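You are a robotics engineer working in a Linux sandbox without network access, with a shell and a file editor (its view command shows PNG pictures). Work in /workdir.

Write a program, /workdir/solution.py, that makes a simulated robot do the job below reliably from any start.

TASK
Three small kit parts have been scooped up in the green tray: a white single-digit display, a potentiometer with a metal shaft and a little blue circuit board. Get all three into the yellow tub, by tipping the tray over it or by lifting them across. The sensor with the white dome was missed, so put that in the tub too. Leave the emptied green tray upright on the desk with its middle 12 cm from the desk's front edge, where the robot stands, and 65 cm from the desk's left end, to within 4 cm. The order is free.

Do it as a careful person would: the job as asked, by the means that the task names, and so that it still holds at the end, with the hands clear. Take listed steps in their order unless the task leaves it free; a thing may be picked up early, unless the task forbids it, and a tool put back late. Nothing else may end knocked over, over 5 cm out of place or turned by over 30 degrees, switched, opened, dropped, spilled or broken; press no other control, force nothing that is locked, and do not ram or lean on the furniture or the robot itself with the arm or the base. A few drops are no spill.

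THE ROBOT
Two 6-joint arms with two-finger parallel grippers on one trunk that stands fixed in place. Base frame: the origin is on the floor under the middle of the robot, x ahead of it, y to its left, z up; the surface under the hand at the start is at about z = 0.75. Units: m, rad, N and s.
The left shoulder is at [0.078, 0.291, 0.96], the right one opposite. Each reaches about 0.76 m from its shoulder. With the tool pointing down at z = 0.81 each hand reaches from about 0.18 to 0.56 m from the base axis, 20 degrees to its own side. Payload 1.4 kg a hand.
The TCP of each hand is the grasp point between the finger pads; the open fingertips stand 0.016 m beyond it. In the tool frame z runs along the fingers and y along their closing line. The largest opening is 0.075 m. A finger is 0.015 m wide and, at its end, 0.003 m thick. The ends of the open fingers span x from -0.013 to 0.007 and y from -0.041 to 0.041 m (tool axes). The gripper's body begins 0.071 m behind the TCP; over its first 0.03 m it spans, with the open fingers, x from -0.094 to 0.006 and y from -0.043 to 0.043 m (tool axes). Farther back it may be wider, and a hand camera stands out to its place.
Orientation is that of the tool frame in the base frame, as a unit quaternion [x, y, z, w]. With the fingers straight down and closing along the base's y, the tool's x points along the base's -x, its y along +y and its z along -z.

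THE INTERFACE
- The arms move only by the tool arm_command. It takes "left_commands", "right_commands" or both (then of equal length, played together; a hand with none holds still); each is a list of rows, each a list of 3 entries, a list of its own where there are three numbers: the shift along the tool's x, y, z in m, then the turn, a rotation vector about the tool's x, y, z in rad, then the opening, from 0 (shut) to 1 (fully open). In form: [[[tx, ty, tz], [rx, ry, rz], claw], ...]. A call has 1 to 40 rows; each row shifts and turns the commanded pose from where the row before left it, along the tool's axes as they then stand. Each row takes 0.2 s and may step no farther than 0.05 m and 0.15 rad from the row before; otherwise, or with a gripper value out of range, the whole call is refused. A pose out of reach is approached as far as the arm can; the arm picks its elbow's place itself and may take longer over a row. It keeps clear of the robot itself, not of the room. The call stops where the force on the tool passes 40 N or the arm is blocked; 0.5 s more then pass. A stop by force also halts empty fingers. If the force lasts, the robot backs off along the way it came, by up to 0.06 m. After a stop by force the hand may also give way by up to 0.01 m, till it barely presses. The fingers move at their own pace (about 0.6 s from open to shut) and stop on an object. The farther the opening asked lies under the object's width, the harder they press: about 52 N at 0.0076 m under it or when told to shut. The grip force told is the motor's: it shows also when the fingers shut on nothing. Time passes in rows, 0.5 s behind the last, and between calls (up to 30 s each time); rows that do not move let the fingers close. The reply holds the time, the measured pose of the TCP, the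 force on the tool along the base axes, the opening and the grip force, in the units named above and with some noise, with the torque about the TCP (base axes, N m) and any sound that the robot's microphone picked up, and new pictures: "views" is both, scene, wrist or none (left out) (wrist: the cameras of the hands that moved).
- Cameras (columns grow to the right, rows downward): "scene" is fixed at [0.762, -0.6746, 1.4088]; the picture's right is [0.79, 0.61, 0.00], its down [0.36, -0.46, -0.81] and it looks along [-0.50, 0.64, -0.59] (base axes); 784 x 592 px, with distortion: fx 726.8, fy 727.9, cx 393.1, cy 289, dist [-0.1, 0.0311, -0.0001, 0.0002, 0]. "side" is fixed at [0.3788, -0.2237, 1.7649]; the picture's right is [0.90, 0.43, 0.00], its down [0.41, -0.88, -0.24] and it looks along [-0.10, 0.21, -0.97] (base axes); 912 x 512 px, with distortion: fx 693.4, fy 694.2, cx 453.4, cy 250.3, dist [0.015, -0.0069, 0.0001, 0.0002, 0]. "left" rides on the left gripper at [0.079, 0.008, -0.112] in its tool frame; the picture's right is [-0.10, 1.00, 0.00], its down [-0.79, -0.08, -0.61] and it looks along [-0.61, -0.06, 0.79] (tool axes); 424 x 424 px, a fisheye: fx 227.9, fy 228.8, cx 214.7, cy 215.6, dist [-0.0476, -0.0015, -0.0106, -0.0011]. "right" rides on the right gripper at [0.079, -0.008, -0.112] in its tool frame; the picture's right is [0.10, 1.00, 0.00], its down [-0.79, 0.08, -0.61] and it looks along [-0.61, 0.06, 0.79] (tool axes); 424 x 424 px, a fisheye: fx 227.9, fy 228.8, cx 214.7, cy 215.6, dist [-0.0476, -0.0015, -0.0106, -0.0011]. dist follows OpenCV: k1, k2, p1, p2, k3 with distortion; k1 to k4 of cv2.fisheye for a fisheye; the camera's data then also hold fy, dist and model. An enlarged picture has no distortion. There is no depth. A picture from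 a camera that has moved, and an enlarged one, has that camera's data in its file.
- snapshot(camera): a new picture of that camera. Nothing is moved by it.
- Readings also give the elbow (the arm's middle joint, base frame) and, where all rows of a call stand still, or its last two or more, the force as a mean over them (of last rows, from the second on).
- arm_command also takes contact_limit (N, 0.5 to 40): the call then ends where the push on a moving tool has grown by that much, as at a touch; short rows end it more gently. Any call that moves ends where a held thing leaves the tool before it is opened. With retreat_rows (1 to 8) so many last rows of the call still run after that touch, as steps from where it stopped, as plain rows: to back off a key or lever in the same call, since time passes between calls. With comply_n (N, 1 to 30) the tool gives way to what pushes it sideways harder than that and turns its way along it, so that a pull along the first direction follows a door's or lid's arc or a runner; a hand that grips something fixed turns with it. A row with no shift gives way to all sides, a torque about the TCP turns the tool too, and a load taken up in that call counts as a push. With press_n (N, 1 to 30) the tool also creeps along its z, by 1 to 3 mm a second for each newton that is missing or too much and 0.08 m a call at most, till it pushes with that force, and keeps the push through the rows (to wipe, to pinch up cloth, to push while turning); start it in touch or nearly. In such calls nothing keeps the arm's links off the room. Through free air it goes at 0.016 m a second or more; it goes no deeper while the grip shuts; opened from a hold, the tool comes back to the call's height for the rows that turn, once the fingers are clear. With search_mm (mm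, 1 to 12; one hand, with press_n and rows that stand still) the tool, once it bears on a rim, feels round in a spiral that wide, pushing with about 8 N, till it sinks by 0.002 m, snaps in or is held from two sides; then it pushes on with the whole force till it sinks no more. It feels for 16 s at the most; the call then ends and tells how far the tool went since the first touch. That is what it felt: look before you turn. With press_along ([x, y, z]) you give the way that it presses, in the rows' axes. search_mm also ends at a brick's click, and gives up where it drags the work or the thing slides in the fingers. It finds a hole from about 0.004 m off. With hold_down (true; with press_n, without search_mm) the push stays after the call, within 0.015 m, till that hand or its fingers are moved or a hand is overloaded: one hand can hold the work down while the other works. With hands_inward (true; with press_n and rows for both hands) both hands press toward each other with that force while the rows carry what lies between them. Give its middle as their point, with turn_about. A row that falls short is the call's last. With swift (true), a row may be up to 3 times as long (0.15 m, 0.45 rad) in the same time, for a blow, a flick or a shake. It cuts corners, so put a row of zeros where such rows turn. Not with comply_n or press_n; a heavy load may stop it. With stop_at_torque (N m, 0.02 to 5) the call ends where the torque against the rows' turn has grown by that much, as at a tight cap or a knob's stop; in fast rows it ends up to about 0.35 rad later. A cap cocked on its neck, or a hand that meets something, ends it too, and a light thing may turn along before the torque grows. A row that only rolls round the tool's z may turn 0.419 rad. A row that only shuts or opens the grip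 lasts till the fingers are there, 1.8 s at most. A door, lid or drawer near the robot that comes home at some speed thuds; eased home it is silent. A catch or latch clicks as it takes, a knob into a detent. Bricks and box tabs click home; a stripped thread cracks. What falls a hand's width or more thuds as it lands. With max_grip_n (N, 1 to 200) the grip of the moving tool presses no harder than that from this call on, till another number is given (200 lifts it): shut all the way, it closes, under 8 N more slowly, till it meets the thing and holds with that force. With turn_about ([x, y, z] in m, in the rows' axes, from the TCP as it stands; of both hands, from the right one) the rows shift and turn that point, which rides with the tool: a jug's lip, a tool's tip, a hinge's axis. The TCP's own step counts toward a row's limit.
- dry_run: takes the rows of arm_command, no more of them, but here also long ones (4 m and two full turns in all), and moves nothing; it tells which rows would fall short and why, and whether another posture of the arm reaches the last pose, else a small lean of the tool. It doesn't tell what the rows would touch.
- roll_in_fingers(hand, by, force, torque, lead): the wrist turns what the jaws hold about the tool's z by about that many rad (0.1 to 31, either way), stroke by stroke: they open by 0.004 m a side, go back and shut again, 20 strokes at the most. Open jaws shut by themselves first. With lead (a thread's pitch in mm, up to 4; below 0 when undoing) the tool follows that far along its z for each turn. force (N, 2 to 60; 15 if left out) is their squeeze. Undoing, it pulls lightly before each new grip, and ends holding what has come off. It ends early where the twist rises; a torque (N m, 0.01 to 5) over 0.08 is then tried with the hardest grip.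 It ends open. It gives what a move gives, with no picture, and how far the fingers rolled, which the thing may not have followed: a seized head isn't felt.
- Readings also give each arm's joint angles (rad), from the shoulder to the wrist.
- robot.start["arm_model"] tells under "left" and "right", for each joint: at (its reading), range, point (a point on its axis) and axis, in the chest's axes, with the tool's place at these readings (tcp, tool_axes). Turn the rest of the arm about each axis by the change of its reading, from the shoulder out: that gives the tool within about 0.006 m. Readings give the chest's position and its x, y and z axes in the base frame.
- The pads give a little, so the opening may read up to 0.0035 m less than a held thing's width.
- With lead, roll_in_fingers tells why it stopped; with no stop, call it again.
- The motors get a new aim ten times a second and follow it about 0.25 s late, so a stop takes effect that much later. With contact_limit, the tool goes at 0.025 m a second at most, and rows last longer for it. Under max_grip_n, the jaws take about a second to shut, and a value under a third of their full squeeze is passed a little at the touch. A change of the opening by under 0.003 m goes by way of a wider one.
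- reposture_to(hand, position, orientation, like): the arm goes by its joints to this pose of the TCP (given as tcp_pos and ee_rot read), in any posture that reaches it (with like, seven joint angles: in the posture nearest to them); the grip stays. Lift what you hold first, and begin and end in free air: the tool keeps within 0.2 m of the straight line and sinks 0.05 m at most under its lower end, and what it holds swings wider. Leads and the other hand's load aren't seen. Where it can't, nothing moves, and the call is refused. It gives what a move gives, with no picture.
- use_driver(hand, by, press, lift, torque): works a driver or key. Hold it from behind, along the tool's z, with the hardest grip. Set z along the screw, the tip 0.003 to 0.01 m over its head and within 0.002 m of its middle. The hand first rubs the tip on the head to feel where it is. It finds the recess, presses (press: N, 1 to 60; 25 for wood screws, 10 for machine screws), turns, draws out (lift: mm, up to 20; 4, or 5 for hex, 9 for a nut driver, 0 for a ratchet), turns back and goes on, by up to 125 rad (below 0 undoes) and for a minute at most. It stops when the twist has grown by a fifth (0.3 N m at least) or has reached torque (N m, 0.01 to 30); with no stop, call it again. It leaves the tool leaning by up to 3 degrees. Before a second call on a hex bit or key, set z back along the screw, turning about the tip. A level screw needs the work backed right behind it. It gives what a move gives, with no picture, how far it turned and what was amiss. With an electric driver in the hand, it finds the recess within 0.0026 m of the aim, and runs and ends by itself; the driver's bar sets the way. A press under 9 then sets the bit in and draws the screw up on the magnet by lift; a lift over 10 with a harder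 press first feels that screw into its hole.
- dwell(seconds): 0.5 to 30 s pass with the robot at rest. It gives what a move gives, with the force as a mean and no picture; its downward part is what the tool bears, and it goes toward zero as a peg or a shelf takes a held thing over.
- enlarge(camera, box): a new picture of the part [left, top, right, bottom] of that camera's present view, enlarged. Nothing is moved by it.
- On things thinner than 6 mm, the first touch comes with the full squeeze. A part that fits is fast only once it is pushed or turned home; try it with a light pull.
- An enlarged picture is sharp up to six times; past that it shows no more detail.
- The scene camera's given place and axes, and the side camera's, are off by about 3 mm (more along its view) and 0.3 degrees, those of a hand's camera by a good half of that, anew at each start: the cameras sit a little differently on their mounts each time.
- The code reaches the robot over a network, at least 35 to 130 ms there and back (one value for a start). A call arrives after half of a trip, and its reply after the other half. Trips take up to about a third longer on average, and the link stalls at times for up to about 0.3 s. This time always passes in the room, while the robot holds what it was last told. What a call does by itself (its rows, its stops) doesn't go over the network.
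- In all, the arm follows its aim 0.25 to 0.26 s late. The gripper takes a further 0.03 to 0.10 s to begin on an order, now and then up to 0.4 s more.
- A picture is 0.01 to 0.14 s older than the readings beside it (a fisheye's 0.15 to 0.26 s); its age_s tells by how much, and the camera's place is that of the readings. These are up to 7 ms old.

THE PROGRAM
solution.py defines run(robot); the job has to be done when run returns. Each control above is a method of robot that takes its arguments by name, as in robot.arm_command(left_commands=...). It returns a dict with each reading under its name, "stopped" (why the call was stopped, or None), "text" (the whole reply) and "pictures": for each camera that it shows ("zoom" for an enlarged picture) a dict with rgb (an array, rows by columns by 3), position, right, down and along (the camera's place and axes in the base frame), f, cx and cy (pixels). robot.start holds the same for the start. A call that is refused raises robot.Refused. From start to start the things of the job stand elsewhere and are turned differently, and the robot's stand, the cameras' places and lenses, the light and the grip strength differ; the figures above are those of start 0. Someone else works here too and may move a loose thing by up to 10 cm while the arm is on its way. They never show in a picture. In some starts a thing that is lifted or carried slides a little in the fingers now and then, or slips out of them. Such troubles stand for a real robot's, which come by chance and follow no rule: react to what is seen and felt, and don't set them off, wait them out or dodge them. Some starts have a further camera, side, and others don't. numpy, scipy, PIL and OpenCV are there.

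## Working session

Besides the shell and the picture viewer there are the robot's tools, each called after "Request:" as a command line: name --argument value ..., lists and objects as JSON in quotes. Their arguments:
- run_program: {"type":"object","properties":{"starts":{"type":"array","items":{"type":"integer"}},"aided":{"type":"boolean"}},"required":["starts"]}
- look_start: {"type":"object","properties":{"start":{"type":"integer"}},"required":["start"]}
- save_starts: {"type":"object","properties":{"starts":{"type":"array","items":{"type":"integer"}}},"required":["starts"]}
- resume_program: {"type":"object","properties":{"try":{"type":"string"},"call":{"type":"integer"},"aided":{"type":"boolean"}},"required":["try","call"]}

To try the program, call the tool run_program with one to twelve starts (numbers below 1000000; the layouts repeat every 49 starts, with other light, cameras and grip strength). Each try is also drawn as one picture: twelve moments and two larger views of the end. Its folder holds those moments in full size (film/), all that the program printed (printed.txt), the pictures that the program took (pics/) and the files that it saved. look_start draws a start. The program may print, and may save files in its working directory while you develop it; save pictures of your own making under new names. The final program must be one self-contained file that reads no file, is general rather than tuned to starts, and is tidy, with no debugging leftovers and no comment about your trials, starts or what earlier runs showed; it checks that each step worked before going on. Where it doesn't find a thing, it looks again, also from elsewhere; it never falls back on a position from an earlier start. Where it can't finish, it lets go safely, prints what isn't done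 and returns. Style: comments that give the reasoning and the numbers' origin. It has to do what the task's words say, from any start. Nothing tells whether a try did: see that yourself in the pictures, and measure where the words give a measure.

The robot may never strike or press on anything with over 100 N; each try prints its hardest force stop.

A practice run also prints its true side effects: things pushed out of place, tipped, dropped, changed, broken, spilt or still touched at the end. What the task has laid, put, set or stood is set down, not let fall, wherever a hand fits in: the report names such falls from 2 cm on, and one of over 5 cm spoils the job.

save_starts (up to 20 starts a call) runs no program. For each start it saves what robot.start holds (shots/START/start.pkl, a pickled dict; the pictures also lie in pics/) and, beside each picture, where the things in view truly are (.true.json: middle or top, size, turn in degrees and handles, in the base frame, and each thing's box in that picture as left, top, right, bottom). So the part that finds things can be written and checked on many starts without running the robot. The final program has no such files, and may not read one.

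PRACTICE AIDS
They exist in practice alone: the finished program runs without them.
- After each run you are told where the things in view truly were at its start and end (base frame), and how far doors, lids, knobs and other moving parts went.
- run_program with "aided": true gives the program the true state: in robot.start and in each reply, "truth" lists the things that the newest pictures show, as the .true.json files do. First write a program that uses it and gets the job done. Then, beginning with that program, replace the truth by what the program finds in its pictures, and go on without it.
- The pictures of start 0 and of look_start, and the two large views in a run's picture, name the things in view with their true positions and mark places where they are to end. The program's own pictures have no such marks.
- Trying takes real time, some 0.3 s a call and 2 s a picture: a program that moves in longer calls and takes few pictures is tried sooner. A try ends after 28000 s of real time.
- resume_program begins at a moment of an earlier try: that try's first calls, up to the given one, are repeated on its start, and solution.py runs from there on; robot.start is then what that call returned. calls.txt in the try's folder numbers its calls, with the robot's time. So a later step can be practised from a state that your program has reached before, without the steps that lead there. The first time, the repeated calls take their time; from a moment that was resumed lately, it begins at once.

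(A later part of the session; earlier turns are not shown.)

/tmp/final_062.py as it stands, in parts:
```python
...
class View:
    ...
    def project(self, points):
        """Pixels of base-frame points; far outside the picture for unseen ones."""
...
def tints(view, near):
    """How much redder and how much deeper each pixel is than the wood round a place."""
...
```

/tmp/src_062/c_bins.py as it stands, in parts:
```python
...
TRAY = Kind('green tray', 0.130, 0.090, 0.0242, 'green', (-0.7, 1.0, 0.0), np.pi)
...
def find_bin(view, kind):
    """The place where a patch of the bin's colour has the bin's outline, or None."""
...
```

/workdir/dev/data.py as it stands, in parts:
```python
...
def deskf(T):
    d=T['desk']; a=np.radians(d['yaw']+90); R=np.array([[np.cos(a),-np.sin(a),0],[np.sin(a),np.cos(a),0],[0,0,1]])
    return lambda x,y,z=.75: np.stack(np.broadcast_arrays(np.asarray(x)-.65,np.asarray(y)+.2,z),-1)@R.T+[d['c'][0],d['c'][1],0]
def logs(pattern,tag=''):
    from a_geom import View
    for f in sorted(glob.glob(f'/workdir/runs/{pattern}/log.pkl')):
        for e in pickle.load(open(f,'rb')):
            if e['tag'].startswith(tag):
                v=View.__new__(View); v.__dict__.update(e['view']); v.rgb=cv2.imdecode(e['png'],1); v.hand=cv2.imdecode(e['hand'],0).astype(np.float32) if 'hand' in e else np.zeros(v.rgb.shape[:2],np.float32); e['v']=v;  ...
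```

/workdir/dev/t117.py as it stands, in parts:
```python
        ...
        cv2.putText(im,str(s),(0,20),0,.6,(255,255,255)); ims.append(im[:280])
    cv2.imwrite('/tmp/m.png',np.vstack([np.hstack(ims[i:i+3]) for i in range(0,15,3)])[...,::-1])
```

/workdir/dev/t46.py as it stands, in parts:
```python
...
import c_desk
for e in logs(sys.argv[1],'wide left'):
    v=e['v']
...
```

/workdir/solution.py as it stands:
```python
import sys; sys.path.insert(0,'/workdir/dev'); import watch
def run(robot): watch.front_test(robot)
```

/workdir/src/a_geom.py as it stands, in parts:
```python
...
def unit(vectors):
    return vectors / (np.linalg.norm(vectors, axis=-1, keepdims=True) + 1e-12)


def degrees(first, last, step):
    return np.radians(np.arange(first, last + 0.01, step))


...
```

Request:
run_program --starts '[4020,3011,3019,4024,4030,47,2019,212]' --aided true

```text
start 4020: the program ran to its end; ended at 65 s after 40 calls; force stops 0; side effects: none; picture: runs/063_start4020/film.png
truly, at the start (base frame, m): motion sensor middle [0.619, -0.107, 0.764], turned -34.0 degrees; spent cell tub top [0.349, -0.062, 0.752], turned -136.0 degrees; motor driver board middle [0.437, 0.1, 0.76], turned -90.0 degrees; single-digit display middle [0.375, 0.097, 0.759], turned -90.0 degrees; potentiometer middle [0.406, 0.105, 0.762], turned -90.0 degrees; parts tray middle [0.392, 0.11, 0.763], turned 0.0 degrees; desk middle [0.65, -0.2, 0.375], turned -90.0 degrees; potentiometer shaft middle [0.418, 0.1, 0.762], turned to 0.0 degrees (shut 0.0, open 300.0); spent cell tub middle [0.349, -0.062, 0.775], turned -136.0 degrees; remote right key middle [0.515, -0.37, 0.759], slid to -0.0 (shut 0.0, open 0.0); remote three key middle [0.511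, -0.352, 0.759], slid to -0.0 (shut 0.0, open 0.0); remote six key middle [0.509, -0.342, 0.759], slid to -0.0 (shut 0.0, open 0.0); remote nine key middle [0.506, -0.332, 0.759], slid to -0.0 (shut 0.0, open 0.0); remote hash key middle [0.504, -0.323, 0.759], slid to -0.0 (shut 0.0, open 0.0); remote ok key middle [0.526, -0.368, 0.759], slid to -0.0 (shut 0.0, open 0.0); remote up key middle [0.528, -0.378, 0.759], slid to -0.0 (shut 0.0, open 0.0)
truly, at the end (base frame, m): motion sensor middle [0.619, -0.107, 0.764], turned -34.0 degrees; spent cell tub top [0.349, -0.062, 0.752], turned -136.0 degrees; motor driver board middle [0.437, 0.1, 0.76], turned -90.0 degrees; single-digit display middle [0.375, 0.097, 0.759], turned -90.0 degrees; potentiometer middle [0.406, 0.105, 0.762], turned -90.0 degrees; parts tray middle [0.392, 0.11, 0.763], turned 0.0 degrees; desk middle [0.65, -0.2, 0.375], turned -90.0 degrees; potentiometer shaft middle [0.418, 0.1, 0.762], turned to 0.0 degrees (shut 0.0, open 300.0); remote right key middle [0.515, -0.37, 0.759], slid to -0.0 (shut 0.0, open 0.0); remote three key middle [0.511, -0.352, 0.759], slid to -0.0 (shut 0.0, open 0.0); remote six key middle [0.509, -0.342, 0.759], slid to -0.0 (shut 0.0, open 0.0); remote nine key middle [0.506, -0.332, 0.759], slid to -0.0 (shut 0.0, open 0.0); remote hash key middle [0.504, -0.323, 0.759], slid to -0.0 (shut 0.0, open 0.0); remote up key middle [0.528, -0.378, 0.759], slid to -0.0 (shut 0.0, open 0.0); fan rig switch middle [0.499, -0.67, 0.779], slid to 0.0 (shut 0.0, open 0.008); remote ok key middle [0.526, -0.368, 0.759], slid to -0.0 (shut 0.0, open 0.0)
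truly, parts that move: potentiometer shaft turns from 0 (shut) to 300 (open) degrees: 0 at the start, 0 to 0 on the way, 0 at the end; remote right key slides from 0 (shut) to 0 (open) mm: -0 at the start, -0 to -0 on the way, -0 at the end; remote three key slides from 0 (shut) to 0 (open) mm: -0 at the start, -0 to -0 on the way, -0 at the end; remote six key slides from 0 (shut) to 0 (open) mm: -0 at the start, -0 to -0 on the way, -0 at the end; remote nine key slides from 0 (shut) to 0 (open) mm: -0 at the start, -0 to -0 on the way, -0 at the end; remote hash key slides from 0 (shut) to 0 (open) mm: -0 at the start, -0 to -0 on the way, -0 at the end; remote ok key slides from 0 (shut) to 0 (open) mm: -0 at the start, -0 to -0 on the way, -0 at the end; remote up key slides from 0 (shut) to 0 (open) mm: -0 at the start, -0 to -0 on the way, -0 at the end
cam [ 0.41 -0.6   1.61] len 0.48 ang 0.0 off 1
cam [0.22 0.3  1.13] len 0.20 ang -1.0 off 19
cam [0.14 0.31 1.13] len 0.11 ang 43.0 off -59
cam [0.22 0.3  1.13] len 0.21 ang -1.5 off 19
CRASH ev/watch.py", line 296, in <lambda>
    J.measure_front=lambda arm:next(f for f in fronts[1:] if f.length>.33)
                               ~~~~^^^^^^^^^^^^^^^^^^^^^^^^^^^^^^^^^^^^^^^
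StopIteration

start 3011: the program ran to its end; ended at 84 s after 58 calls; force stops 0; side effects: none; picture: runs/063_start3011/film.png
truly, at the start (base frame, m): motion sensor middle [0.669, -0.007, 0.764], turned -34.0 degrees; spent cell tub top [0.347, 0.085, 0.752], turned 135.0 degrees; motor driver board middle [0.487, 0.2, 0.76], turned -90.0 degrees; single-digit display middle [0.425, 0.197, 0.759], turned -90.0 degrees; potentiometer middle [0.456, 0.205, 0.762], turned -90.0 degrees; parts tray middle [0.443, 0.21, 0.763], turned 0.0 degrees; desk middle [0.7, -0.1, 0.375], turned -90.0 degrees; spent cell tub middle [0.347, 0.085, 0.775], turned 135.0 degrees; fan rig switch middle [0.549, -0.57, 0.779], slid to 0.0 (shut 0.0, open 0.008); remote nine key middle [0.556, -0.232, 0.759], slid to -0.0 (shut 0.0, open 0.0); remote hash key middle [0.554, -0.223, 0.759], slid to -0.0 (shut 0.0, open 0.0); fresh alkaline cell middle [0.607, -0.39, 0.761], turned -90.0 degrees; remote five key middle [0.569, -0.24, 0.759], slid to -0.0 (shut 0.0, open 0.0); sleeved remote control middle [0.57, -0.244, 0.756], turned -168.0 degrees; remote eight key middle [0.567, -0.23, 0.759], slid to -0.0 (shut 0.0, open 0.0); kit box lid middle [0.642, 0.264, 0.772], turned to 186.0 degrees (shut 0.0, open 186.0)
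truly, at the end (base frame, m): motion sensor middle [0.669, -0.007, 0.764], turned -34.0 degrees; spent cell tub top [0.347, 0.085, 0.752], turned 135.0 degrees; motor driver board middle [0.487, 0.2, 0.76], turned -90.0 degrees; single-digit display middle [0.425, 0.197, 0.759], turned -90.0 degrees; potentiometer middle [0.456, 0.205, 0.762], turned -90.0 degrees; parts tray middle [0.443, 0.21, 0.763], turned 0.0 degrees; desk middle [0.7, -0.1, 0.375], turned -90.0 degrees; fan rig switch middle [0.549, -0.57, 0.779], slid to 0.0 (shut 0.0, open 0.008); speed knob middle [0.545, -0.656, 0.782], turned to 0.0 degrees (shut 0.0, open 270.0); fan rig shaft middle [0.588, -0.624, 0.821], turned to 0.0 degrees (shut 0.0, open 360.0); fan rig middle [0.57, -0.61, 0.783], turned -90.0 degrees
truly, parts that move: fan rig switch slides from 0 (shut) to 8 (open) mm: 0 at the start, 0 to 0 on the way, 0 at the end; remote nine key slides from 0 (shut) to 0 (open) mm: -0 at the start, -0 to -0 on the way, -0 at the end; remote hash key slides from 0 (shut) to 0 (open) mm: -0 at the start, -0 to -0 on the way, -0 at the end; remote five key slides from 0 (shut) to 0 (open) mm: -0 at the start, -0 to -0 on the way, -0 at the end; remote eight key slides from 0 (shut) to 0 (open) mm: -0 at the start, -0 to -0 on the way, -0 at the end; kit box lid turns from 0 (shut) to 186 (open) degrees: 186 at the start, 186 to 186 on the way, 186 at the end; remote zero key slides from 0 (shut) to 0 (open) mm: -0 at the start, -0 to -0 on the way, -0 at the end; remote four key slides from 0 (shut) to 0 (open) mm: -0 at the start, -0 to -0 on the way, -0 at the end
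cam [-0.23  0.25  1.36] len 0.12 ang 70.0 off 21
cam [0.17 0.31 1.13] len 0.45 ang 0.0 off 1
cam [0.1  0.41 1.13] len 0.24 ang -3.0 off 23
cam [0.29 0.39 1.13] len 0.61 ang -1.0 off 4
goal err [-1.4 11.7]

start 3019: the program ran to its end; ended at 88 s after 58 calls; force stops 0; side effects: none; picture: runs/063_start3019/film.png
truly, at the start (base frame, m): motion sensor middle [0.669, -0.057, 0.764], turned -34.0 degrees; spent cell tub top [0.329, 0.008, 0.752], turned -139.0 degrees; motor driver board middle [0.487, 0.15, 0.76], turned -90.0 degrees; single-digit display middle [0.425, 0.147, 0.759], turned -90.0 degrees; potentiometer middle [0.456, 0.155, 0.762], turned -90.0 degrees; parts tray middle [0.442, 0.16, 0.763], turned 0.0 degrees; desk middle [0.7, -0.15, 0.375], turned -90.0 degrees; spent cell tub middle [0.329, 0.008, 0.775], turned -139.0 degrees; sleeved remote control middle [0.57, -0.294, 0.756], turned -168.0 degrees; fan rig switch middle [0.549, -0.62, 0.779], slid to 0.0 (shut 0.0, open 0.008); fresh alkaline cell middle [0.607, -0.44, 0.761], turned -90.0 degrees; fresh alkaline cell middle [0.624, -0.44, 0.761], turned -90.0 degrees; kit box lid middle [0.642, 0.214, 0.772], turned to 186.0 degrees (shut 0.0, open 186.0); fresh alkaline cell middle [0.641, -0.44, 0.761], turned -90.0 degrees; sealed character display pack middle [0.529, -0.165, 0.761], turned 0.0 degrees; fan rig shaft middle [0.588, -0.674, 0.821], turned to 0.0 degrees (shut 0.0, open 360.0)
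truly, at the end (base frame, m): motion sensor middle [0.669, -0.057, 0.764], turned -34.0 degrees; spent cell tub top [0.329, 0.008, 0.752], turned -139.0 degrees; motor driver board middle [0.487, 0.15, 0.76], turned -90.0 degrees; single-digit display middle [0.425, 0.147, 0.759], turned -90.0 degrees; potentiometer middle [0.456, 0.155, 0.762], turned -90.0 degrees; parts tray middle [0.442, 0.16, 0.763], turned 0.0 degrees; desk middle [0.7, -0.15, 0.375], turned -90.0 degrees; fan rig switch middle [0.549, -0.62, 0.779], slid to 0.0 (shut 0.0, open 0.008); speed knob middle [0.545, -0.706, 0.782], turned to 0.0 degrees (shut 0.0, open 270.0); fan rig shaft middle [0.588, -0.674, 0.821], turned to 0.0 degrees (shut 0.0, open 360.0); fan rig middle [0.57, -0.66, 0.783], turned -90.0 degrees; pliers middle [0.542, 0.71, 0.758], turned -98.0 degrees; fresh alkaline cell middle [0.607, -0.44, 0.761], turned -90.0 degrees
truly, parts that move: fan rig switch slides from 0 (shut) to 8 (open) mm: 0 at the start, 0 to 0 on the way, 0 at the end; kit box lid turns from 0 (shut) to 186 (open) degrees: 186 at the start, 186 to 186 on the way, 186 at the end; fan rig shaft turns from 0 (shut) to 360 (open) degrees: 0 at the start, 0 to 0 on the way, 0 at the end; speed knob turns from 0 (shut) to 270 (open) degrees: 0 at the start, 0 to 0 on the way, 0 at the end; left kit box clip turns from 0 (shut) to 80 (open) degrees: 80 at the start, 80 to 80 on the way, 80 at the end; potentiometer shaft turns from 0 (shut) to 300 (open) degrees: 0 at the start, 0 to 0 on the way, 0 at the end
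cam [0.01 0.25 1.57] len 0.10 ang 68.5 off 53
cam [0.23 0.34 1.13] len 0.63 ang 0.0 off 1
cam [0.13 0.35 1.13] len 0.17 ang 2.5 off -22
cam [0.23 0.34 1.13] len 0.63 ang 0.0 off 4
goal err [-1.3  1.3]

start 4024: the program ran to its end; ended at 77 s after 43 calls; force stops 0; side effects: none; picture: runs/063_start4024/film.png
truly, at the start (base frame, m): motion sensor middle [0.433, -0.514, 0.764], turned -79.0 degrees; spent cell tub top [0.207, -0.235, 0.752], turned -18.0 degrees; motor driver board middle [0.45, -0.238, 0.76], turned -135.0 degrees; single-digit display middle [0.404, -0.197, 0.759], turned -135.0 degrees; potentiometer middle [0.432, -0.213, 0.762], turned -135.0 degrees; parts tray middle [0.426, -0.2, 0.763], turned -45.0 degrees; desk middle [0.389, -0.601, 0.375], turned -135.0 degrees; spent cell tub middle [0.207, -0.235, 0.775], turned -18.0 degrees; sealed character display pack middle [0.258, -0.49, 0.761], turned -45.0 degrees; sealed controller board pack middle [0.372, -0.456, 0.76], turned -45.0 degrees; jumper wire middle [0.427, -0.398, 0.755], turned -45.0 degrees; jumper wire middle [0.433, -0.399, 0.755], turned -45.0 degrees; potentiometer shaft middle [0.437, -0.225, 0.762], turned to 0.0 degrees (shut 0.0, open 300.0); ultrasonic sensor middle [0.345, -0.498, 0.759], turned -150.0 degrees; sealed diode pack middle [0.321, -0.532, 0.758], turned -45.0 degrees; rainbow ribbon cable middle [0.459, -0.413, 0.766], turned -45.0 degrees
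truly, at the end (base frame, m): motion sensor middle [0.433, -0.514, 0.764], turned -79.0 degrees; spent cell tub top [0.207, -0.235, 0.752], turned -18.0 degrees; motor driver board middle [0.45, -0.238, 0.76], turned -135.0 degrees; single-digit display middle [0.404, -0.197, 0.759], turned -135.0 degrees; potentiometer middle [0.432, -0.213, 0.762], turned -135.0 degrees; parts tray middle [0.426, -0.2, 0.763], turned -45.0 degrees; desk middle [0.389, -0.601, 0.375], turned -135.0 degrees; sealed character display pack middle [0.258, -0.49, 0.761], turned -45.0 degrees; sealed diode pack middle [0.321, -0.532, 0.758], turned -45.0 degrees; zip bag with a servo middle [0.286, -0.595, 0.76], turned -45.0 degrees; ultrasonic sensor middle [0.345, -0.498, 0.759], turned -150.0 degrees; sleeved remote control middle [0.195, -0.611, 0.756], turned 147.0 degrees; propeller middle [0.34, -0.563, 0.757], turned -45.0 degrees; sealed controller board pack middle [0.372, -0.456, 0.76], turned -45.0 degrees; zip bag with a motor middle [0.245, -0.651, 0.76], turned -45.0 degrees; black battery lead middle [0.394, -0.578, 0.755]
truly, parts that move: potentiometer shaft turns from 0 (shut) to 300 (open) degrees: 0 at the start, 0 to 0 on the way, 0 at the end
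cam [0.36 0.54 1.56] len 0.22 ang 0.5 off -3
cam [0.15 0.29 1.13] len 0.29 ang 0.0 off 2
cam [0.28 0.33 1.13] len 0.23 ang 36.5 off -28
CRASH ev/watch.py", line 296, in <lambda>
    J.measure_front=lambda arm:next(f for f in fronts[1:] if f.length>.33)
                               ~~~~^^^^^^^^^^^^^^^^^^^^^^^^^^^^^^^^^^^^^^^
StopIteration

start 4030: the program ran to its end; ended at 91 s after 58 calls; force stops 0; side effects: none; picture: runs/063_start4030/film.png
truly, at the start (base frame, m): motion sensor middle [0.645, -0.302, 0.764], turned -79.0 degrees; spent cell tub top [0.366, -0.014, 0.752], turned 170.0 degrees; motor driver board middle [0.662, -0.026, 0.76], turned -135.0 degrees; single-digit display middle [0.617, 0.016, 0.759], turned -135.0 degrees; potentiometer middle [0.644, -0.001, 0.762], turned -135.0 degrees; parts tray middle [0.638, 0.012, 0.763], turned -45.0 degrees; desk middle [0.601, -0.389, 0.375], turned -135.0 degrees; fresh alkaline cell middle [0.331, -0.529, 0.761], turned -135.0 degrees; fresh alkaline cell middle [0.343, -0.541, 0.761], turned -135.0 degrees; fresh alkaline cell middle [0.355, -0.553, 0.761], turned -135.0 degrees; remote right key middle [0.386, -0.414, 0.759], slid to -0.0 (shut 0.0, open 0.0); fresh alkaline cell middle [0.367, -0.565, 0.761], turned -135.0 degrees; tray of fresh cells middle [0.361, -0.559, 0.76], turned -135.0 degrees; fan rig switch middle [0.162, -0.614, 0.779], slid to 0.0 (shut 0.0, open 0.008); spent cell tub middle [0.366, -0.014, 0.775], turned 170.0 degrees; remote down key middle [0.399, -0.412, 0.759], slid to -0.0 (shut 0.0, open 0.0)
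truly, at the end (base frame, m): motion sensor middle [0.645, -0.302, 0.764], turned -79.0 degrees; spent cell tub top [0.366, -0.014, 0.752], turned 170.0 degrees; motor driver board middle [0.662, -0.026, 0.76], turned -135.0 degrees; single-digit display middle [0.617, 0.016, 0.759], turned -135.0 degrees; potentiometer middle [0.644, -0.001, 0.762], turned -135.0 degrees; parts tray middle [0.638, 0.012, 0.763], turned -45.0 degrees; desk middle [0.601, -0.389, 0.375], turned -135.0 degrees; fresh alkaline cell middle [0.331, -0.529, 0.761], turned -135.0 degrees; fan rig switch middle [0.162, -0.614, 0.779], slid to 0.0 (shut 0.0, open 0.008); fresh alkaline cell middle [0.343, -0.541, 0.761], turned -135.0 degrees; fresh alkaline cell middle [0.355, -0.553, 0.761], turned -135.0 degrees; fan rig shaft middle [0.151, -0.68, 0.821], turned to 0.0 degrees (shut 0.0, open 360.0); tray of fresh cells middle [0.361, -0.559, 0.76], turned -135.0 degrees; fresh alkaline cell middle [0.367, -0.565, 0.761], turned -135.0 degrees; remote right key middle [0.386, -0.414, 0.759], slid to -0.0 (shut 0.0, open 0.0); fresh alkaline cell middle [0.379, -0.577, 0.761], turned -135.0 degrees
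truly, parts that move: remote right key slides from 0 (shut) to 0 (open) mm: -0 at the start, -0 to -0 on the way, -0 at the end; fan rig switch slides from 0 (shut) to 8 (open) mm: 0 at the start, 0 to 0 on the way, 0 at the end; remote down key slides from 0 (shut) to 0 (open) mm: -0 at the start, -0 to -0 on the way, -0 at the end; remote three key slides from 0 (shut) to 0 (open) mm: -0 at the start, -0 to -0 on the way, -0 at the end; fan rig shaft turns from 0 (shut) to 360 (open) degrees: 0 at the start, 0 to 0 on the way, 0 at the end; potentiometer shaft turns from 0 (shut) to 300 (open) degrees: 0 at the start, 0 to 0 on the way, 0 at the end
cam [0.67 0.33 1.55] len 0.41 ang 0.5 off 0
cam [0.22 0.3  1.13] len 0.59 ang 0.0 off 5
cam [0.23 0.17 1.13] len 0.58 ang -1.0 off 11
cam [0.27 0.28 1.13] len 0.58 ang 0.0 off 5
goal err [-5.3  2.5]

start 47: the program ran to its end; ended at 87 s after 58 calls; force stops 0; side effects: none; picture: runs/063_start47/film.png
truly, at the start (base frame, m): motion sensor middle [0.719, -0.057, 0.764], turned -34.0 degrees; spent cell tub top [0.384, -0.038, 0.752], turned 51.0 degrees; motor driver board middle [0.537, 0.15, 0.76], turned -90.0 degrees; single-digit display middle [0.475, 0.147, 0.759], turned -90.0 degrees; potentiometer middle [0.506, 0.155, 0.762], turned -90.0 degrees; parts tray middle [0.492, 0.16, 0.763], turned 0.0 degrees; desk middle [0.75, -0.15, 0.375], turned -90.0 degrees; spent cell tub middle [0.384, -0.038, 0.775], turned 51.0 degrees; potentiometer shaft middle [0.518, 0.15, 0.762], turned to 0.0 degrees (shut 0.0, open 300.0); remote right key middle [0.615, -0.32, 0.759], slid to -0.0 (shut 0.0, open 0.0); remote three key middle [0.611, -0.302, 0.759], slid to -0.0 (shut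 0.0, open 0.0); remote six key middle [0.609, -0.292, 0.759], slid to -0.0 (shut 0.0, open 0.0); remote nine key middle [0.606, -0.282, 0.759], slid to -0.0 (shut 0.0, open 0.0); remote hash key middle [0.604, -0.273, 0.759], slid to -0.0 (shut 0.0, open 0.0); remote ok key middle [0.626, -0.318, 0.759], slid to -0.0 (shut 0.0, open 0.0); remote down key middle [0.624, -0.309, 0.759], slid to -0.0 (shut 0.0, open 0.0)
truly, at the end (base frame, m): motion sensor middle [0.719, -0.057, 0.764], turned -34.0 degrees; spent cell tub top [0.384, -0.038, 0.752], turned 51.0 degrees; motor driver board middle [0.537, 0.15, 0.76], turned -90.0 degrees; single-digit display middle [0.475, 0.147, 0.759], turned -90.0 degrees; potentiometer middle [0.506, 0.155, 0.762], turned -90.0 degrees; parts tray middle [0.492, 0.16, 0.763], turned 0.0 degrees; desk middle [0.75, -0.15, 0.375], turned -90.0 degrees; fan rig switch middle [0.599, -0.62, 0.779], slid to 0.0 (shut 0.0, open 0.008)
truly, parts that move: potentiometer shaft turns from 0 (shut) to 300 (open) degrees: 0 at the start, 0 to 0 on the way, 0 at the end; remote right key slides from 0 (shut) to 0 (open) mm: -0 at the start, -0 to -0 on the way, -0 at the end; remote three key slides from 0 (shut) to 0 (open) mm: -0 at the start, -0 to -0 on the way, -0 at the end; remote six key slides from 0 (shut) to 0 (open) mm: -0 at the start, -0 to -0 on the way, -0 at the end; remote nine key slides from 0 (shut) to 0 (open) mm: -0 at the start, -0 to -0 on the way, -0 at the end; remote hash key slides from 0 (shut) to 0 (open) mm: -0 at the start, -0 to -0 on the way, -0 at the end; remote ok key slides from 0 (shut) to 0 (open) mm: -0 at the start, -0 to -0 on the way, -0 at the end; remote down key slides from 0 (shut)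 to 0 (open) mm: -0 at the start, -0 to -0 on the way, -0 at the end
cam [1.05 0.09 1.46] len 0.83 ang -0.5 off -10
cam [0.23 0.34 1.12] len 0.60 ang 0.0 off -1
cam [0.15 0.31 1.13] len 0.27 ang -0.5 off -1
cam [0.23 0.34 1.12] len 0.61 ang 0.0 off 1
goal err [1.1 2.6]

start 2019: the program ran to its end; ended at 70 s after 41 calls; force stops 0; side effects: none; picture: runs/063_start2019/film.png
truly, at the start (base frame, m): motion sensor middle [0.619, -0.007, 0.764], turned -34.0 degrees; spent cell tub top [0.294, 0.047, 0.752], turned -124.0 degrees; motor driver board middle [0.437, 0.2, 0.76], turned -90.0 degrees; single-digit display middle [0.375, 0.197, 0.759], turned -90.0 degrees; potentiometer middle [0.406, 0.205, 0.762], turned -90.0 degrees; parts tray middle [0.393, 0.21, 0.763], turned 0.0 degrees; desk middle [0.65, -0.1, 0.375], turned -90.0 degrees; potentiometer shaft middle [0.418, 0.2, 0.762], turned to 0.0 degrees (shut 0.0, open 300.0); remote right key middle [0.515, -0.27, 0.759], slid to -0.0 (shut 0.0, open 0.0); remote three key middle [0.511, -0.252, 0.759], slid to -0.0 (shut 0.0, open 0.0); remote up key middle [0.529, -0.278, 0.759], slid to -0.0 (shut 0.0, open 0.0); remote six key middle [0.509, -0.242, 0.759], slid to -0.0 (shut 0.0, open 0.0); remote ok key middle [0.526, -0.268, 0.759], slid to -0.0 (shut 0.0, open 0.0); fresh alkaline cell middle [0.557, -0.39, 0.761], turned -90.0 degrees; remote down key middle [0.524, -0.259, 0.759], slid to -0.0 (shut 0.0, open 0.0); remote nine key middle [0.506, -0.232, 0.759], slid to -0.0 (shut 0.0, open 0.0)
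truly, at the end (base frame, m): motion sensor middle [0.619, -0.007, 0.764], turned -34.0 degrees; spent cell tub top [0.294, 0.047, 0.752], turned -124.0 degrees; motor driver board middle [0.437, 0.2, 0.76], turned -90.0 degrees; single-digit display middle [0.375, 0.197, 0.759], turned -90.0 degrees; potentiometer middle [0.406, 0.205, 0.762], turned -90.0 degrees; parts tray middle [0.393, 0.21, 0.763], turned 0.0 degrees; desk middle [0.65, -0.1, 0.375], turned -90.0 degrees; spent cell tub middle [0.294, 0.047, 0.775], turned -124.0 degrees; potentiometer shaft middle [0.418, 0.2, 0.762], turned to 0.0 degrees (shut 0.0, open 300.0); fan rig switch middle [0.499, -0.57, 0.779], slid to 0.0 (shut 0.0, open 0.008); speed knob middle [0.495, -0.656, 0.782], turned to 0.0 degrees (shut 0.0, open 270.0); fan rig shaft middle [0.538, -0.624, 0.821], turned to 0.0 degrees (shut 0.0, open 360.0); fan rig middle [0.52, -0.61, 0.783], turned -90.0 degrees; fresh alkaline cell middle [0.557, -0.39, 0.761], turned -90.0 degrees; jumper wire middle [0.534, 0.071, 0.755], turned 0.0 degrees; jumper wire middle [0.538, 0.074, 0.755], turned 0.0 degrees
truly, parts that move: potentiometer shaft turns from 0 (shut) to 300 (open) degrees: 0 at the start, 0 to 0 on the way, 0 at the end; remote right key slides from 0 (shut) to 0 (open) mm: -0 at the start, -0 to -0 on the way, -0 at the end; remote three key slides from 0 (shut) to 0 (open) mm: -0 at the start, -0 to -0 on the way, -0 at the end; remote up key slides from 0 (shut) to 0 (open) mm: -0 at the start, -0 to -0 on the way, -0 at the end; remote six key slides from 0 (shut) to 0 (open) mm: -0 at the start, -0 to -0 on the way, -0 at the end; remote ok key slides from 0 (shut) to 0 (open) mm: -0 at the start, -0 to -0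 on the way, -0 at the end; remote down key slides from 0 (shut) to 0 (open) mm: -0 at the start, -0 to -0 on the way, -0 at the end; remote nine key slides from 0 (shut) to 0 (open) mm: -0 at the start, -0 to -0 on the way, -0 at the end
cam [0.67 0.42 1.53] len 0.45 ang 0.0 off -11
cam [0.2  0.26 1.13] len 0.29 ang -1.0 off 6
cam [0.12 0.44 1.13] len 0.28 ang -1.0 off 9
cam [0.2  0.26 1.13] len 0.27 ang -1.0 off 6
CRASH ev/watch.py", line 296, in <lambda>
    J.measure_front=lambda arm:next(f for f in fronts[1:] if f.length>.33)
                               ~~~~^^^^^^^^^^^^^^^^^^^^^^^^^^^^^^^^^^^^^^^
StopIteration

start 212: the program ran to its end; ended at 80 s after 43 calls; force stops 0; side effects: none; picture: runs/063_start212/film.png
truly, at the start (base frame, m): motion sensor middle [0.397, -0.478, 0.764], turned -79.0 degrees; spent cell tub top [0.208, -0.157, 0.752], turned -94.0 degrees; motor driver board middle [0.415, -0.203, 0.76], turned -135.0 degrees; single-digit display middle [0.369, -0.161, 0.759], turned -135.0 degrees; potentiometer middle [0.397, -0.178, 0.762], turned -135.0 degrees; parts tray middle [0.391, -0.164, 0.763], turned -45.0 degrees; desk middle [0.354, -0.566, 0.375], turned -135.0 degrees; sealed controller board pack middle [0.337, -0.421, 0.76], turned -45.0 degrees; jumper wire middle [0.392, -0.363, 0.755], turned -45.0 degrees; rainbow ribbon cable middle [0.424, -0.378, 0.766], turned -45.0 degrees; jumper wire middle [0.398, -0.364, 0.755], turned -45.0 degrees; clear kit box middle [0.44, -0.368, 0.77], turned -52.0 degrees; ultrasonic sensor middle [0.309, -0.463, 0.759], turned -150.0 degrees; sealed character display pack middle [0.222, -0.455, 0.761], turned -45.0 degrees; sealed diode pack middle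 [0.285, -0.496, 0.758], turned -45.0 degrees; zip bag of resistors middle [0.474, -0.373, 0.756], turned -45.0 degrees
truly, at the end (base frame, m): motion sensor middle [0.397, -0.478, 0.764], turned -79.0 degrees; spent cell tub top [0.208, -0.157, 0.752], turned -94.0 degrees; motor driver board middle [0.415, -0.203, 0.76], turned -135.0 degrees; single-digit display middle [0.369, -0.161, 0.759], turned -135.0 degrees; potentiometer middle [0.397, -0.178, 0.762], turned -135.0 degrees; parts tray middle [0.391, -0.164, 0.763], turned -45.0 degrees; desk middle [0.354, -0.566, 0.375], turned -135.0 degrees; potentiometer shaft middle [0.401, -0.189, 0.762], turned to 0.0 degrees (shut 0.0, open 300.0); spent cell tub middle [0.208, -0.157, 0.775], turned -94.0 degrees; sealed character display pack middle [0.222, -0.455, 0.761], turned -45.0 degrees; zip bag with a servo middle [0.251, -0.559, 0.76], turned -45.0 degrees; sealed diode pack middle [0.285, -0.496, 0.758], turned -45.0 degrees; propeller middle [0.305, -0.527, 0.757], turned -45.0 degrees; ultrasonic sensor middle [0.309, -0.463, 0.759], turned -150.0 degrees; sleeved remote control middle [0.16, -0.575, 0.756], turned 147.0 degrees; zip bag with a motor middle [0.21, -0.616, 0.76], turned -45.0 degrees
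truly, parts that move: remote star key slides from 0 (shut) to 0 (open) mm: -0 at the start, -0 to -0 on the way, -0 at the end; remote zero key slides from 0 (shut) to 0 (open) mm: -0 at the start, -0 to -0 on the way, -0 at the end; remote hash key slides from 0 (shut) to 0 (open) mm: -0 at the start, -0 to -0 on the way, -0 at the end; remote eight key slides from 0 (shut) to 0 (open) mm: -0 at the start, -0 to -0 on the way, -0 at the end; remote seven key slides from 0 (shut) to 0 (open) mm: -0 at the start, -0 to -0 on the way, -0 at the end; remote nine key slides from 0 (shut) to 0 (open) mm: -0 at the start, -0 to -0 on the way, -0 at the end; potentiometer shaft turns from 0 (shut) to 300 (open) degrees: 0 at the start, 0 to 0 on the way, 0 at the end
cam [0.53 0.35 1.65] len 0.25 ang -0.5 off -4
CRASH ev/watch.py", line 296, in <lambda>
    J.measure_front=lambda arm:next(f for f in fronts[1:] if f.length>.33)
                               ~~~~^^^^^^^^^^^^^^^^^^^^^^^^^^^^^^^^^^^^^^^
StopIteration
```

```bash
cd /workdir; cp /tmp/final_062.py solution.py; cd dev; cat > t120.py <<'E'
from t115 import *
ims=[]
for s,idx in((4020,[0]),(2019,[0]),(4024,[0,1]),(212,[0,1])):
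    E=[e for e in logs('063_start%d'%s,'wide left') if e['v'].position[2]>1.08]
    E=[E[0]] if len(idx)==1 else [E[0],[e for e in E if np.linalg.norm(e['v'].position-E[0]['v'].position)>.02][0]]
    for e in E:
        v=e['v']; T=e['T']; D=deskf(T); r,d=tints(v,T['parts tray']['c'])
        desk = np.clip((r + 0.07) / 0.06, 0, 1) * np.clip((d + 0.25) / 0.1, 0, 1); g=cv2.cvtColor(np.uint8(desk*255),cv2.COLOR_GRAY2RGB)
        for p in v.project(D(.16,np.linspace(-.5,.75,26))): cv2.circle(g,tuple(np.int32(p).tolist()),2,(255,0,0),-1)
        im=np.uint8(np.clip(v.rgb*1.3,0,255)); cv2.putText(im,str(s),(0,20),0,.6,(255,255,255)); ims.append(np.hstack([im[:300],g[:300]]))
cv2.imwrite('/tmp/m.png',np.vstack([np.hstack(ims[i:i+2]) for i in range(0,6,2)])[...,::-1])
E
python t120.py
```

```text
Traceback (most recent call last):
  File "/workdir/dev/t120.py", line 5, in <module>
    E=[E[0]] if len(idx)==1 else [E[0],[e for e in E if np.linalg.norm(e['v'].position-E[0]['v'].position)>.02][0]]
                                       ~~~~~~~~~~~~~~~~~~~~~~~~~~~~~~~~~~~~~~~~~~~~~~~~~~~~~~~~~~~~~~~~~~~~~~~~^^^
IndexError: list index out of range
```

View /tmp/m.png

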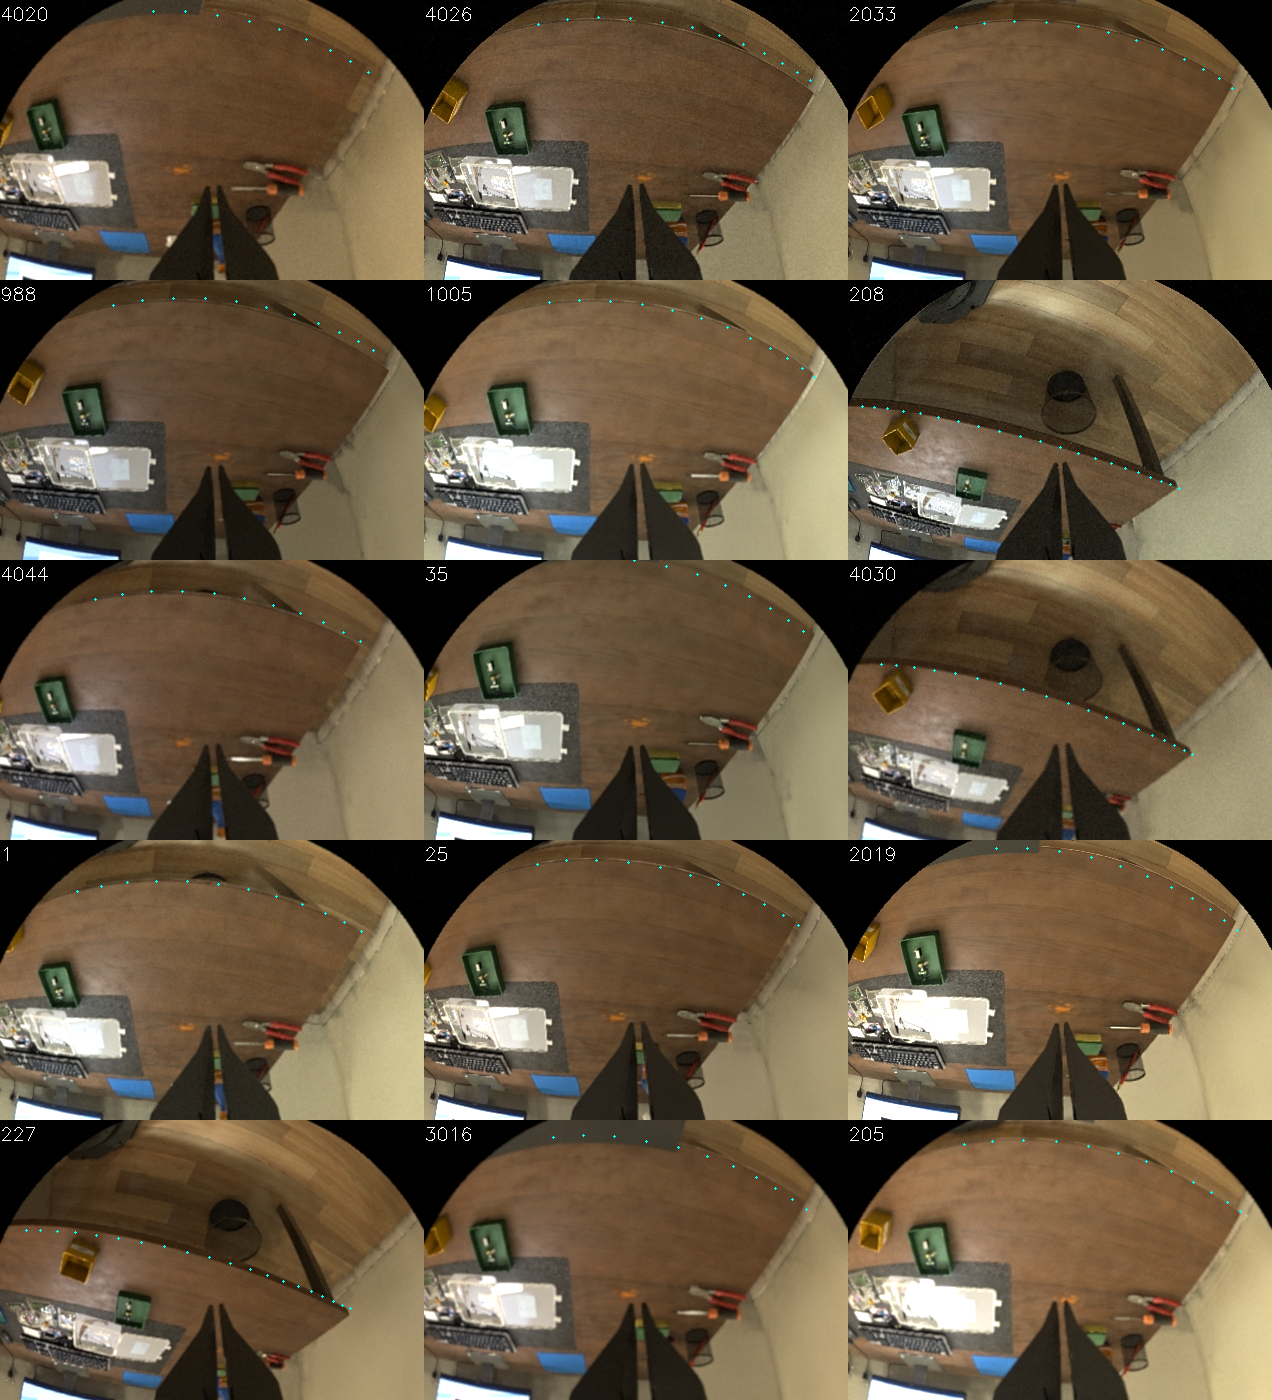

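```bash
cd /workdir/dev; cat > t120.py <<'E'
from t115 import *
ims=[]
for s,n in((4020,1),(2019,1),(4024,2),(212,2)):
    E=[]
    for e in logs('063_start%d'%s,'wide left'):
        if e['v'].position[2]>1.03 and all(np.linalg.norm(e['v'].position-o['v'].position)>.02 for o in E): E.append(e)
    print(s,[e['v'].position.round(2) for e in E])
    for e in E[:n]:
        v=e['v']; T=e['T']; D=deskf(T); r,d=tints(v,T['parts tray']['c'])
        desk = np.clip((r + 0.07) / 0.06, 0, 1) * np.clip((d + 0.25) / 0.1, 0, 1); g=cv2.cvtColor(np.uint8(desk*255),cv2.COLOR_GRAY2RGB)
        for p in v.project(D(.16,np.linspace(-.5,.75,26))): cv2.circle(g,tuple(np.int32(p).tolist()),2,(255,0,0),-1)
        im=np.uint8(np.clip(v.rgb*1.3,0,255)); cv2.putText(im,str(s),(0,20),0,.6,(255,255,255)); ims.append(np.hstack([im[:300],g[:300]]))
ims+=[ims[0]*0]*6
cv2.imwrite('/tmp/m.png',np.vstack([np.hstack(ims[i:i+2]) for i in range(0,6,2)])[...,::-1])
E
python t120.py && cut -c1-150 ../runs/063_start212/notes.txt | tail -22 | head -14
```

```text
4020 [array([0.22, 0.3 , 1.13]), array([0.14, 0.31, 1.13])]
2019 [array([0.2 , 0.26, 1.13]), array([0.12, 0.44, 1.13])]
4024 [array([0.23, 0.34, 1.13]), array([0.15, 0.29, 1.13]), array([0.28, 0.33, 1.13])]
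212 [array([0.22, 0.3 , 1.13])]
 53.1 #31 inspect left green tray [-3.  -6.6] -0.2 [ 0.8 -0.2  0.3  0.2  2.2  2.8] [-1. -8. -5.]
 66.6 #37 inspect left green tray [-3.3 -6.5] -0.2 [ 0.8 -0.2  0.3  0.3  2.2  2.9] [-0. -8. -5.]
 80.2 #43 inspect left green tray [-3.1 -6.6] -0.2 [ 0.8 -0.3  0.3  0.4  2.2  2.9] [-0. -9. -5.]
 80.2 #43 == find_goal
 80.2 #43 Traceback (most recent call last):
  File "/workdir/dev/watch.py", line 297, in front_test
    J.find_goal(); print('goal err',mm((J.goal-D(.28,.1))@rot(UP*a))[:2])
    ~~~~~~~~~~~^^
  File "/workdir/dev/watch.py", line 12, in g
    try: r=f(*a,**k)
           ~^^^^^^^^
  File "/workdir/dev/watch.py", line 12, in g
    try: r=f(*a,**k)
           ~^^^^^^^^
```

View /tmp/m.png

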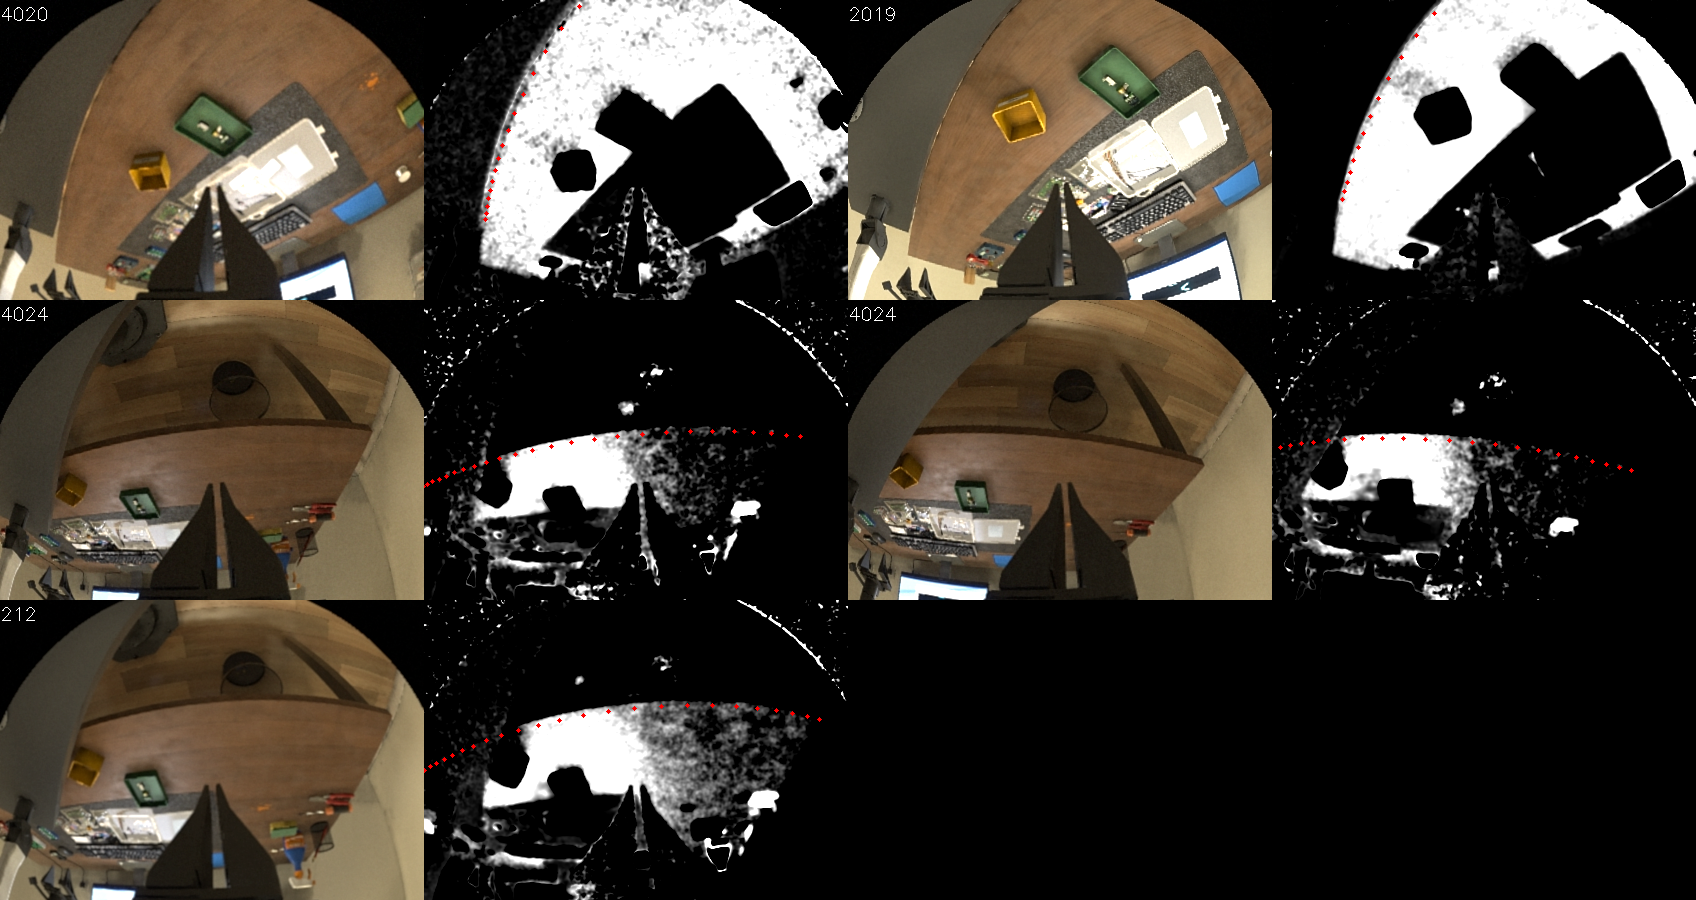

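```bash
cd /workdir/dev; sed -n '/^def find_bin/,/^def fit_rim/p' ../src/c_bins.py; cat > t121.py <<'E'
from t115 import *
for s in(212,4024):
    for e in logs('063_start%d'%s,'wide left'):
        v=e['v']
        if v.position[2]<1.03: continue
        t=e['T']['parts tray']['c']; t=np.r_[t[:2],.775]; b=find_bin(v,TRAY)
        print(s,v.position.round(2),b and (b.middle-t).round(3),b and np.degrees(np.linalg.norm(np.cross(*unit(np.array([b.middle,t])-v.position)))).round(1))
E
python t121.py
```

```text
def find_bin(view, kind):
    """The place where a patch of the bin's colour has the bin's outline, or None."""
    top = DESK + kind.height
    if view.position[2] < top + 0.03:
        return None
    colour = getattr(view.colours, kind.colour).astype(np.float32)
    # Wood speaks against the bin; other colours may be contents, a label or a finger.
    votes = colour - 0.9 * view.colours.wood - 0.1 * (1 - colour)
    spread = cv2.blur(view.sample(colour, WORKSPACE.at(top)),
                      (int(kind.width / WORKSPACE.cell),) * 2)
    best_score, best = 0.4, None
    for share, place in WORKSPACE.peaks(spread, 0.05, 3):
        if share < 0.3:
            break
        chart = Chart(place, 0.14, 0.0015)
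        plan, coloured = (view.sample(image, chart.at(top)) for image in (votes, colour))
        for yaw in np.arange(0, kind.period, np.radians(3)):
            shape = Bin(kind, place, yaw).silhouette(view, chart, top)
            ring = cv2.dilate(shape, chart.disc(0.012)) - shape
            scores = (cv2.filter2D(plan, -1, np.float32(shape), borderType=0)
                      - cv2.filter2D(coloured, -1, np.float32(ring), borderType=0)) / shape.sum()
            if scores.max() > best_score:
                best_score = scores.max()
                best = Bin(kind, chart.xy[np.unravel_index(scores.argmax(), scores.shape)], yaw, True)
    return best


def fit_rim(view, guess, level):
212 [0.22 0.3  1.13] None None
212 [0.22 0.3  1.13] None None
212 [0.22 0.3  1.13] None None
4024 [0.23 0.34 1.13] None None
4024 [0.15 0.29 1.13] [-0.017  0.014 -0.001] 1.2
4024 [0.15 0.29 1.13] [-0.018  0.016 -0.001] 1.3
4024 [0.28 0.33 1.13] [-0.015  0.014 -0.001] 1.3
4024 [0.28 0.33 1.13] [-0.014  0.013 -0.001] 1.2
```

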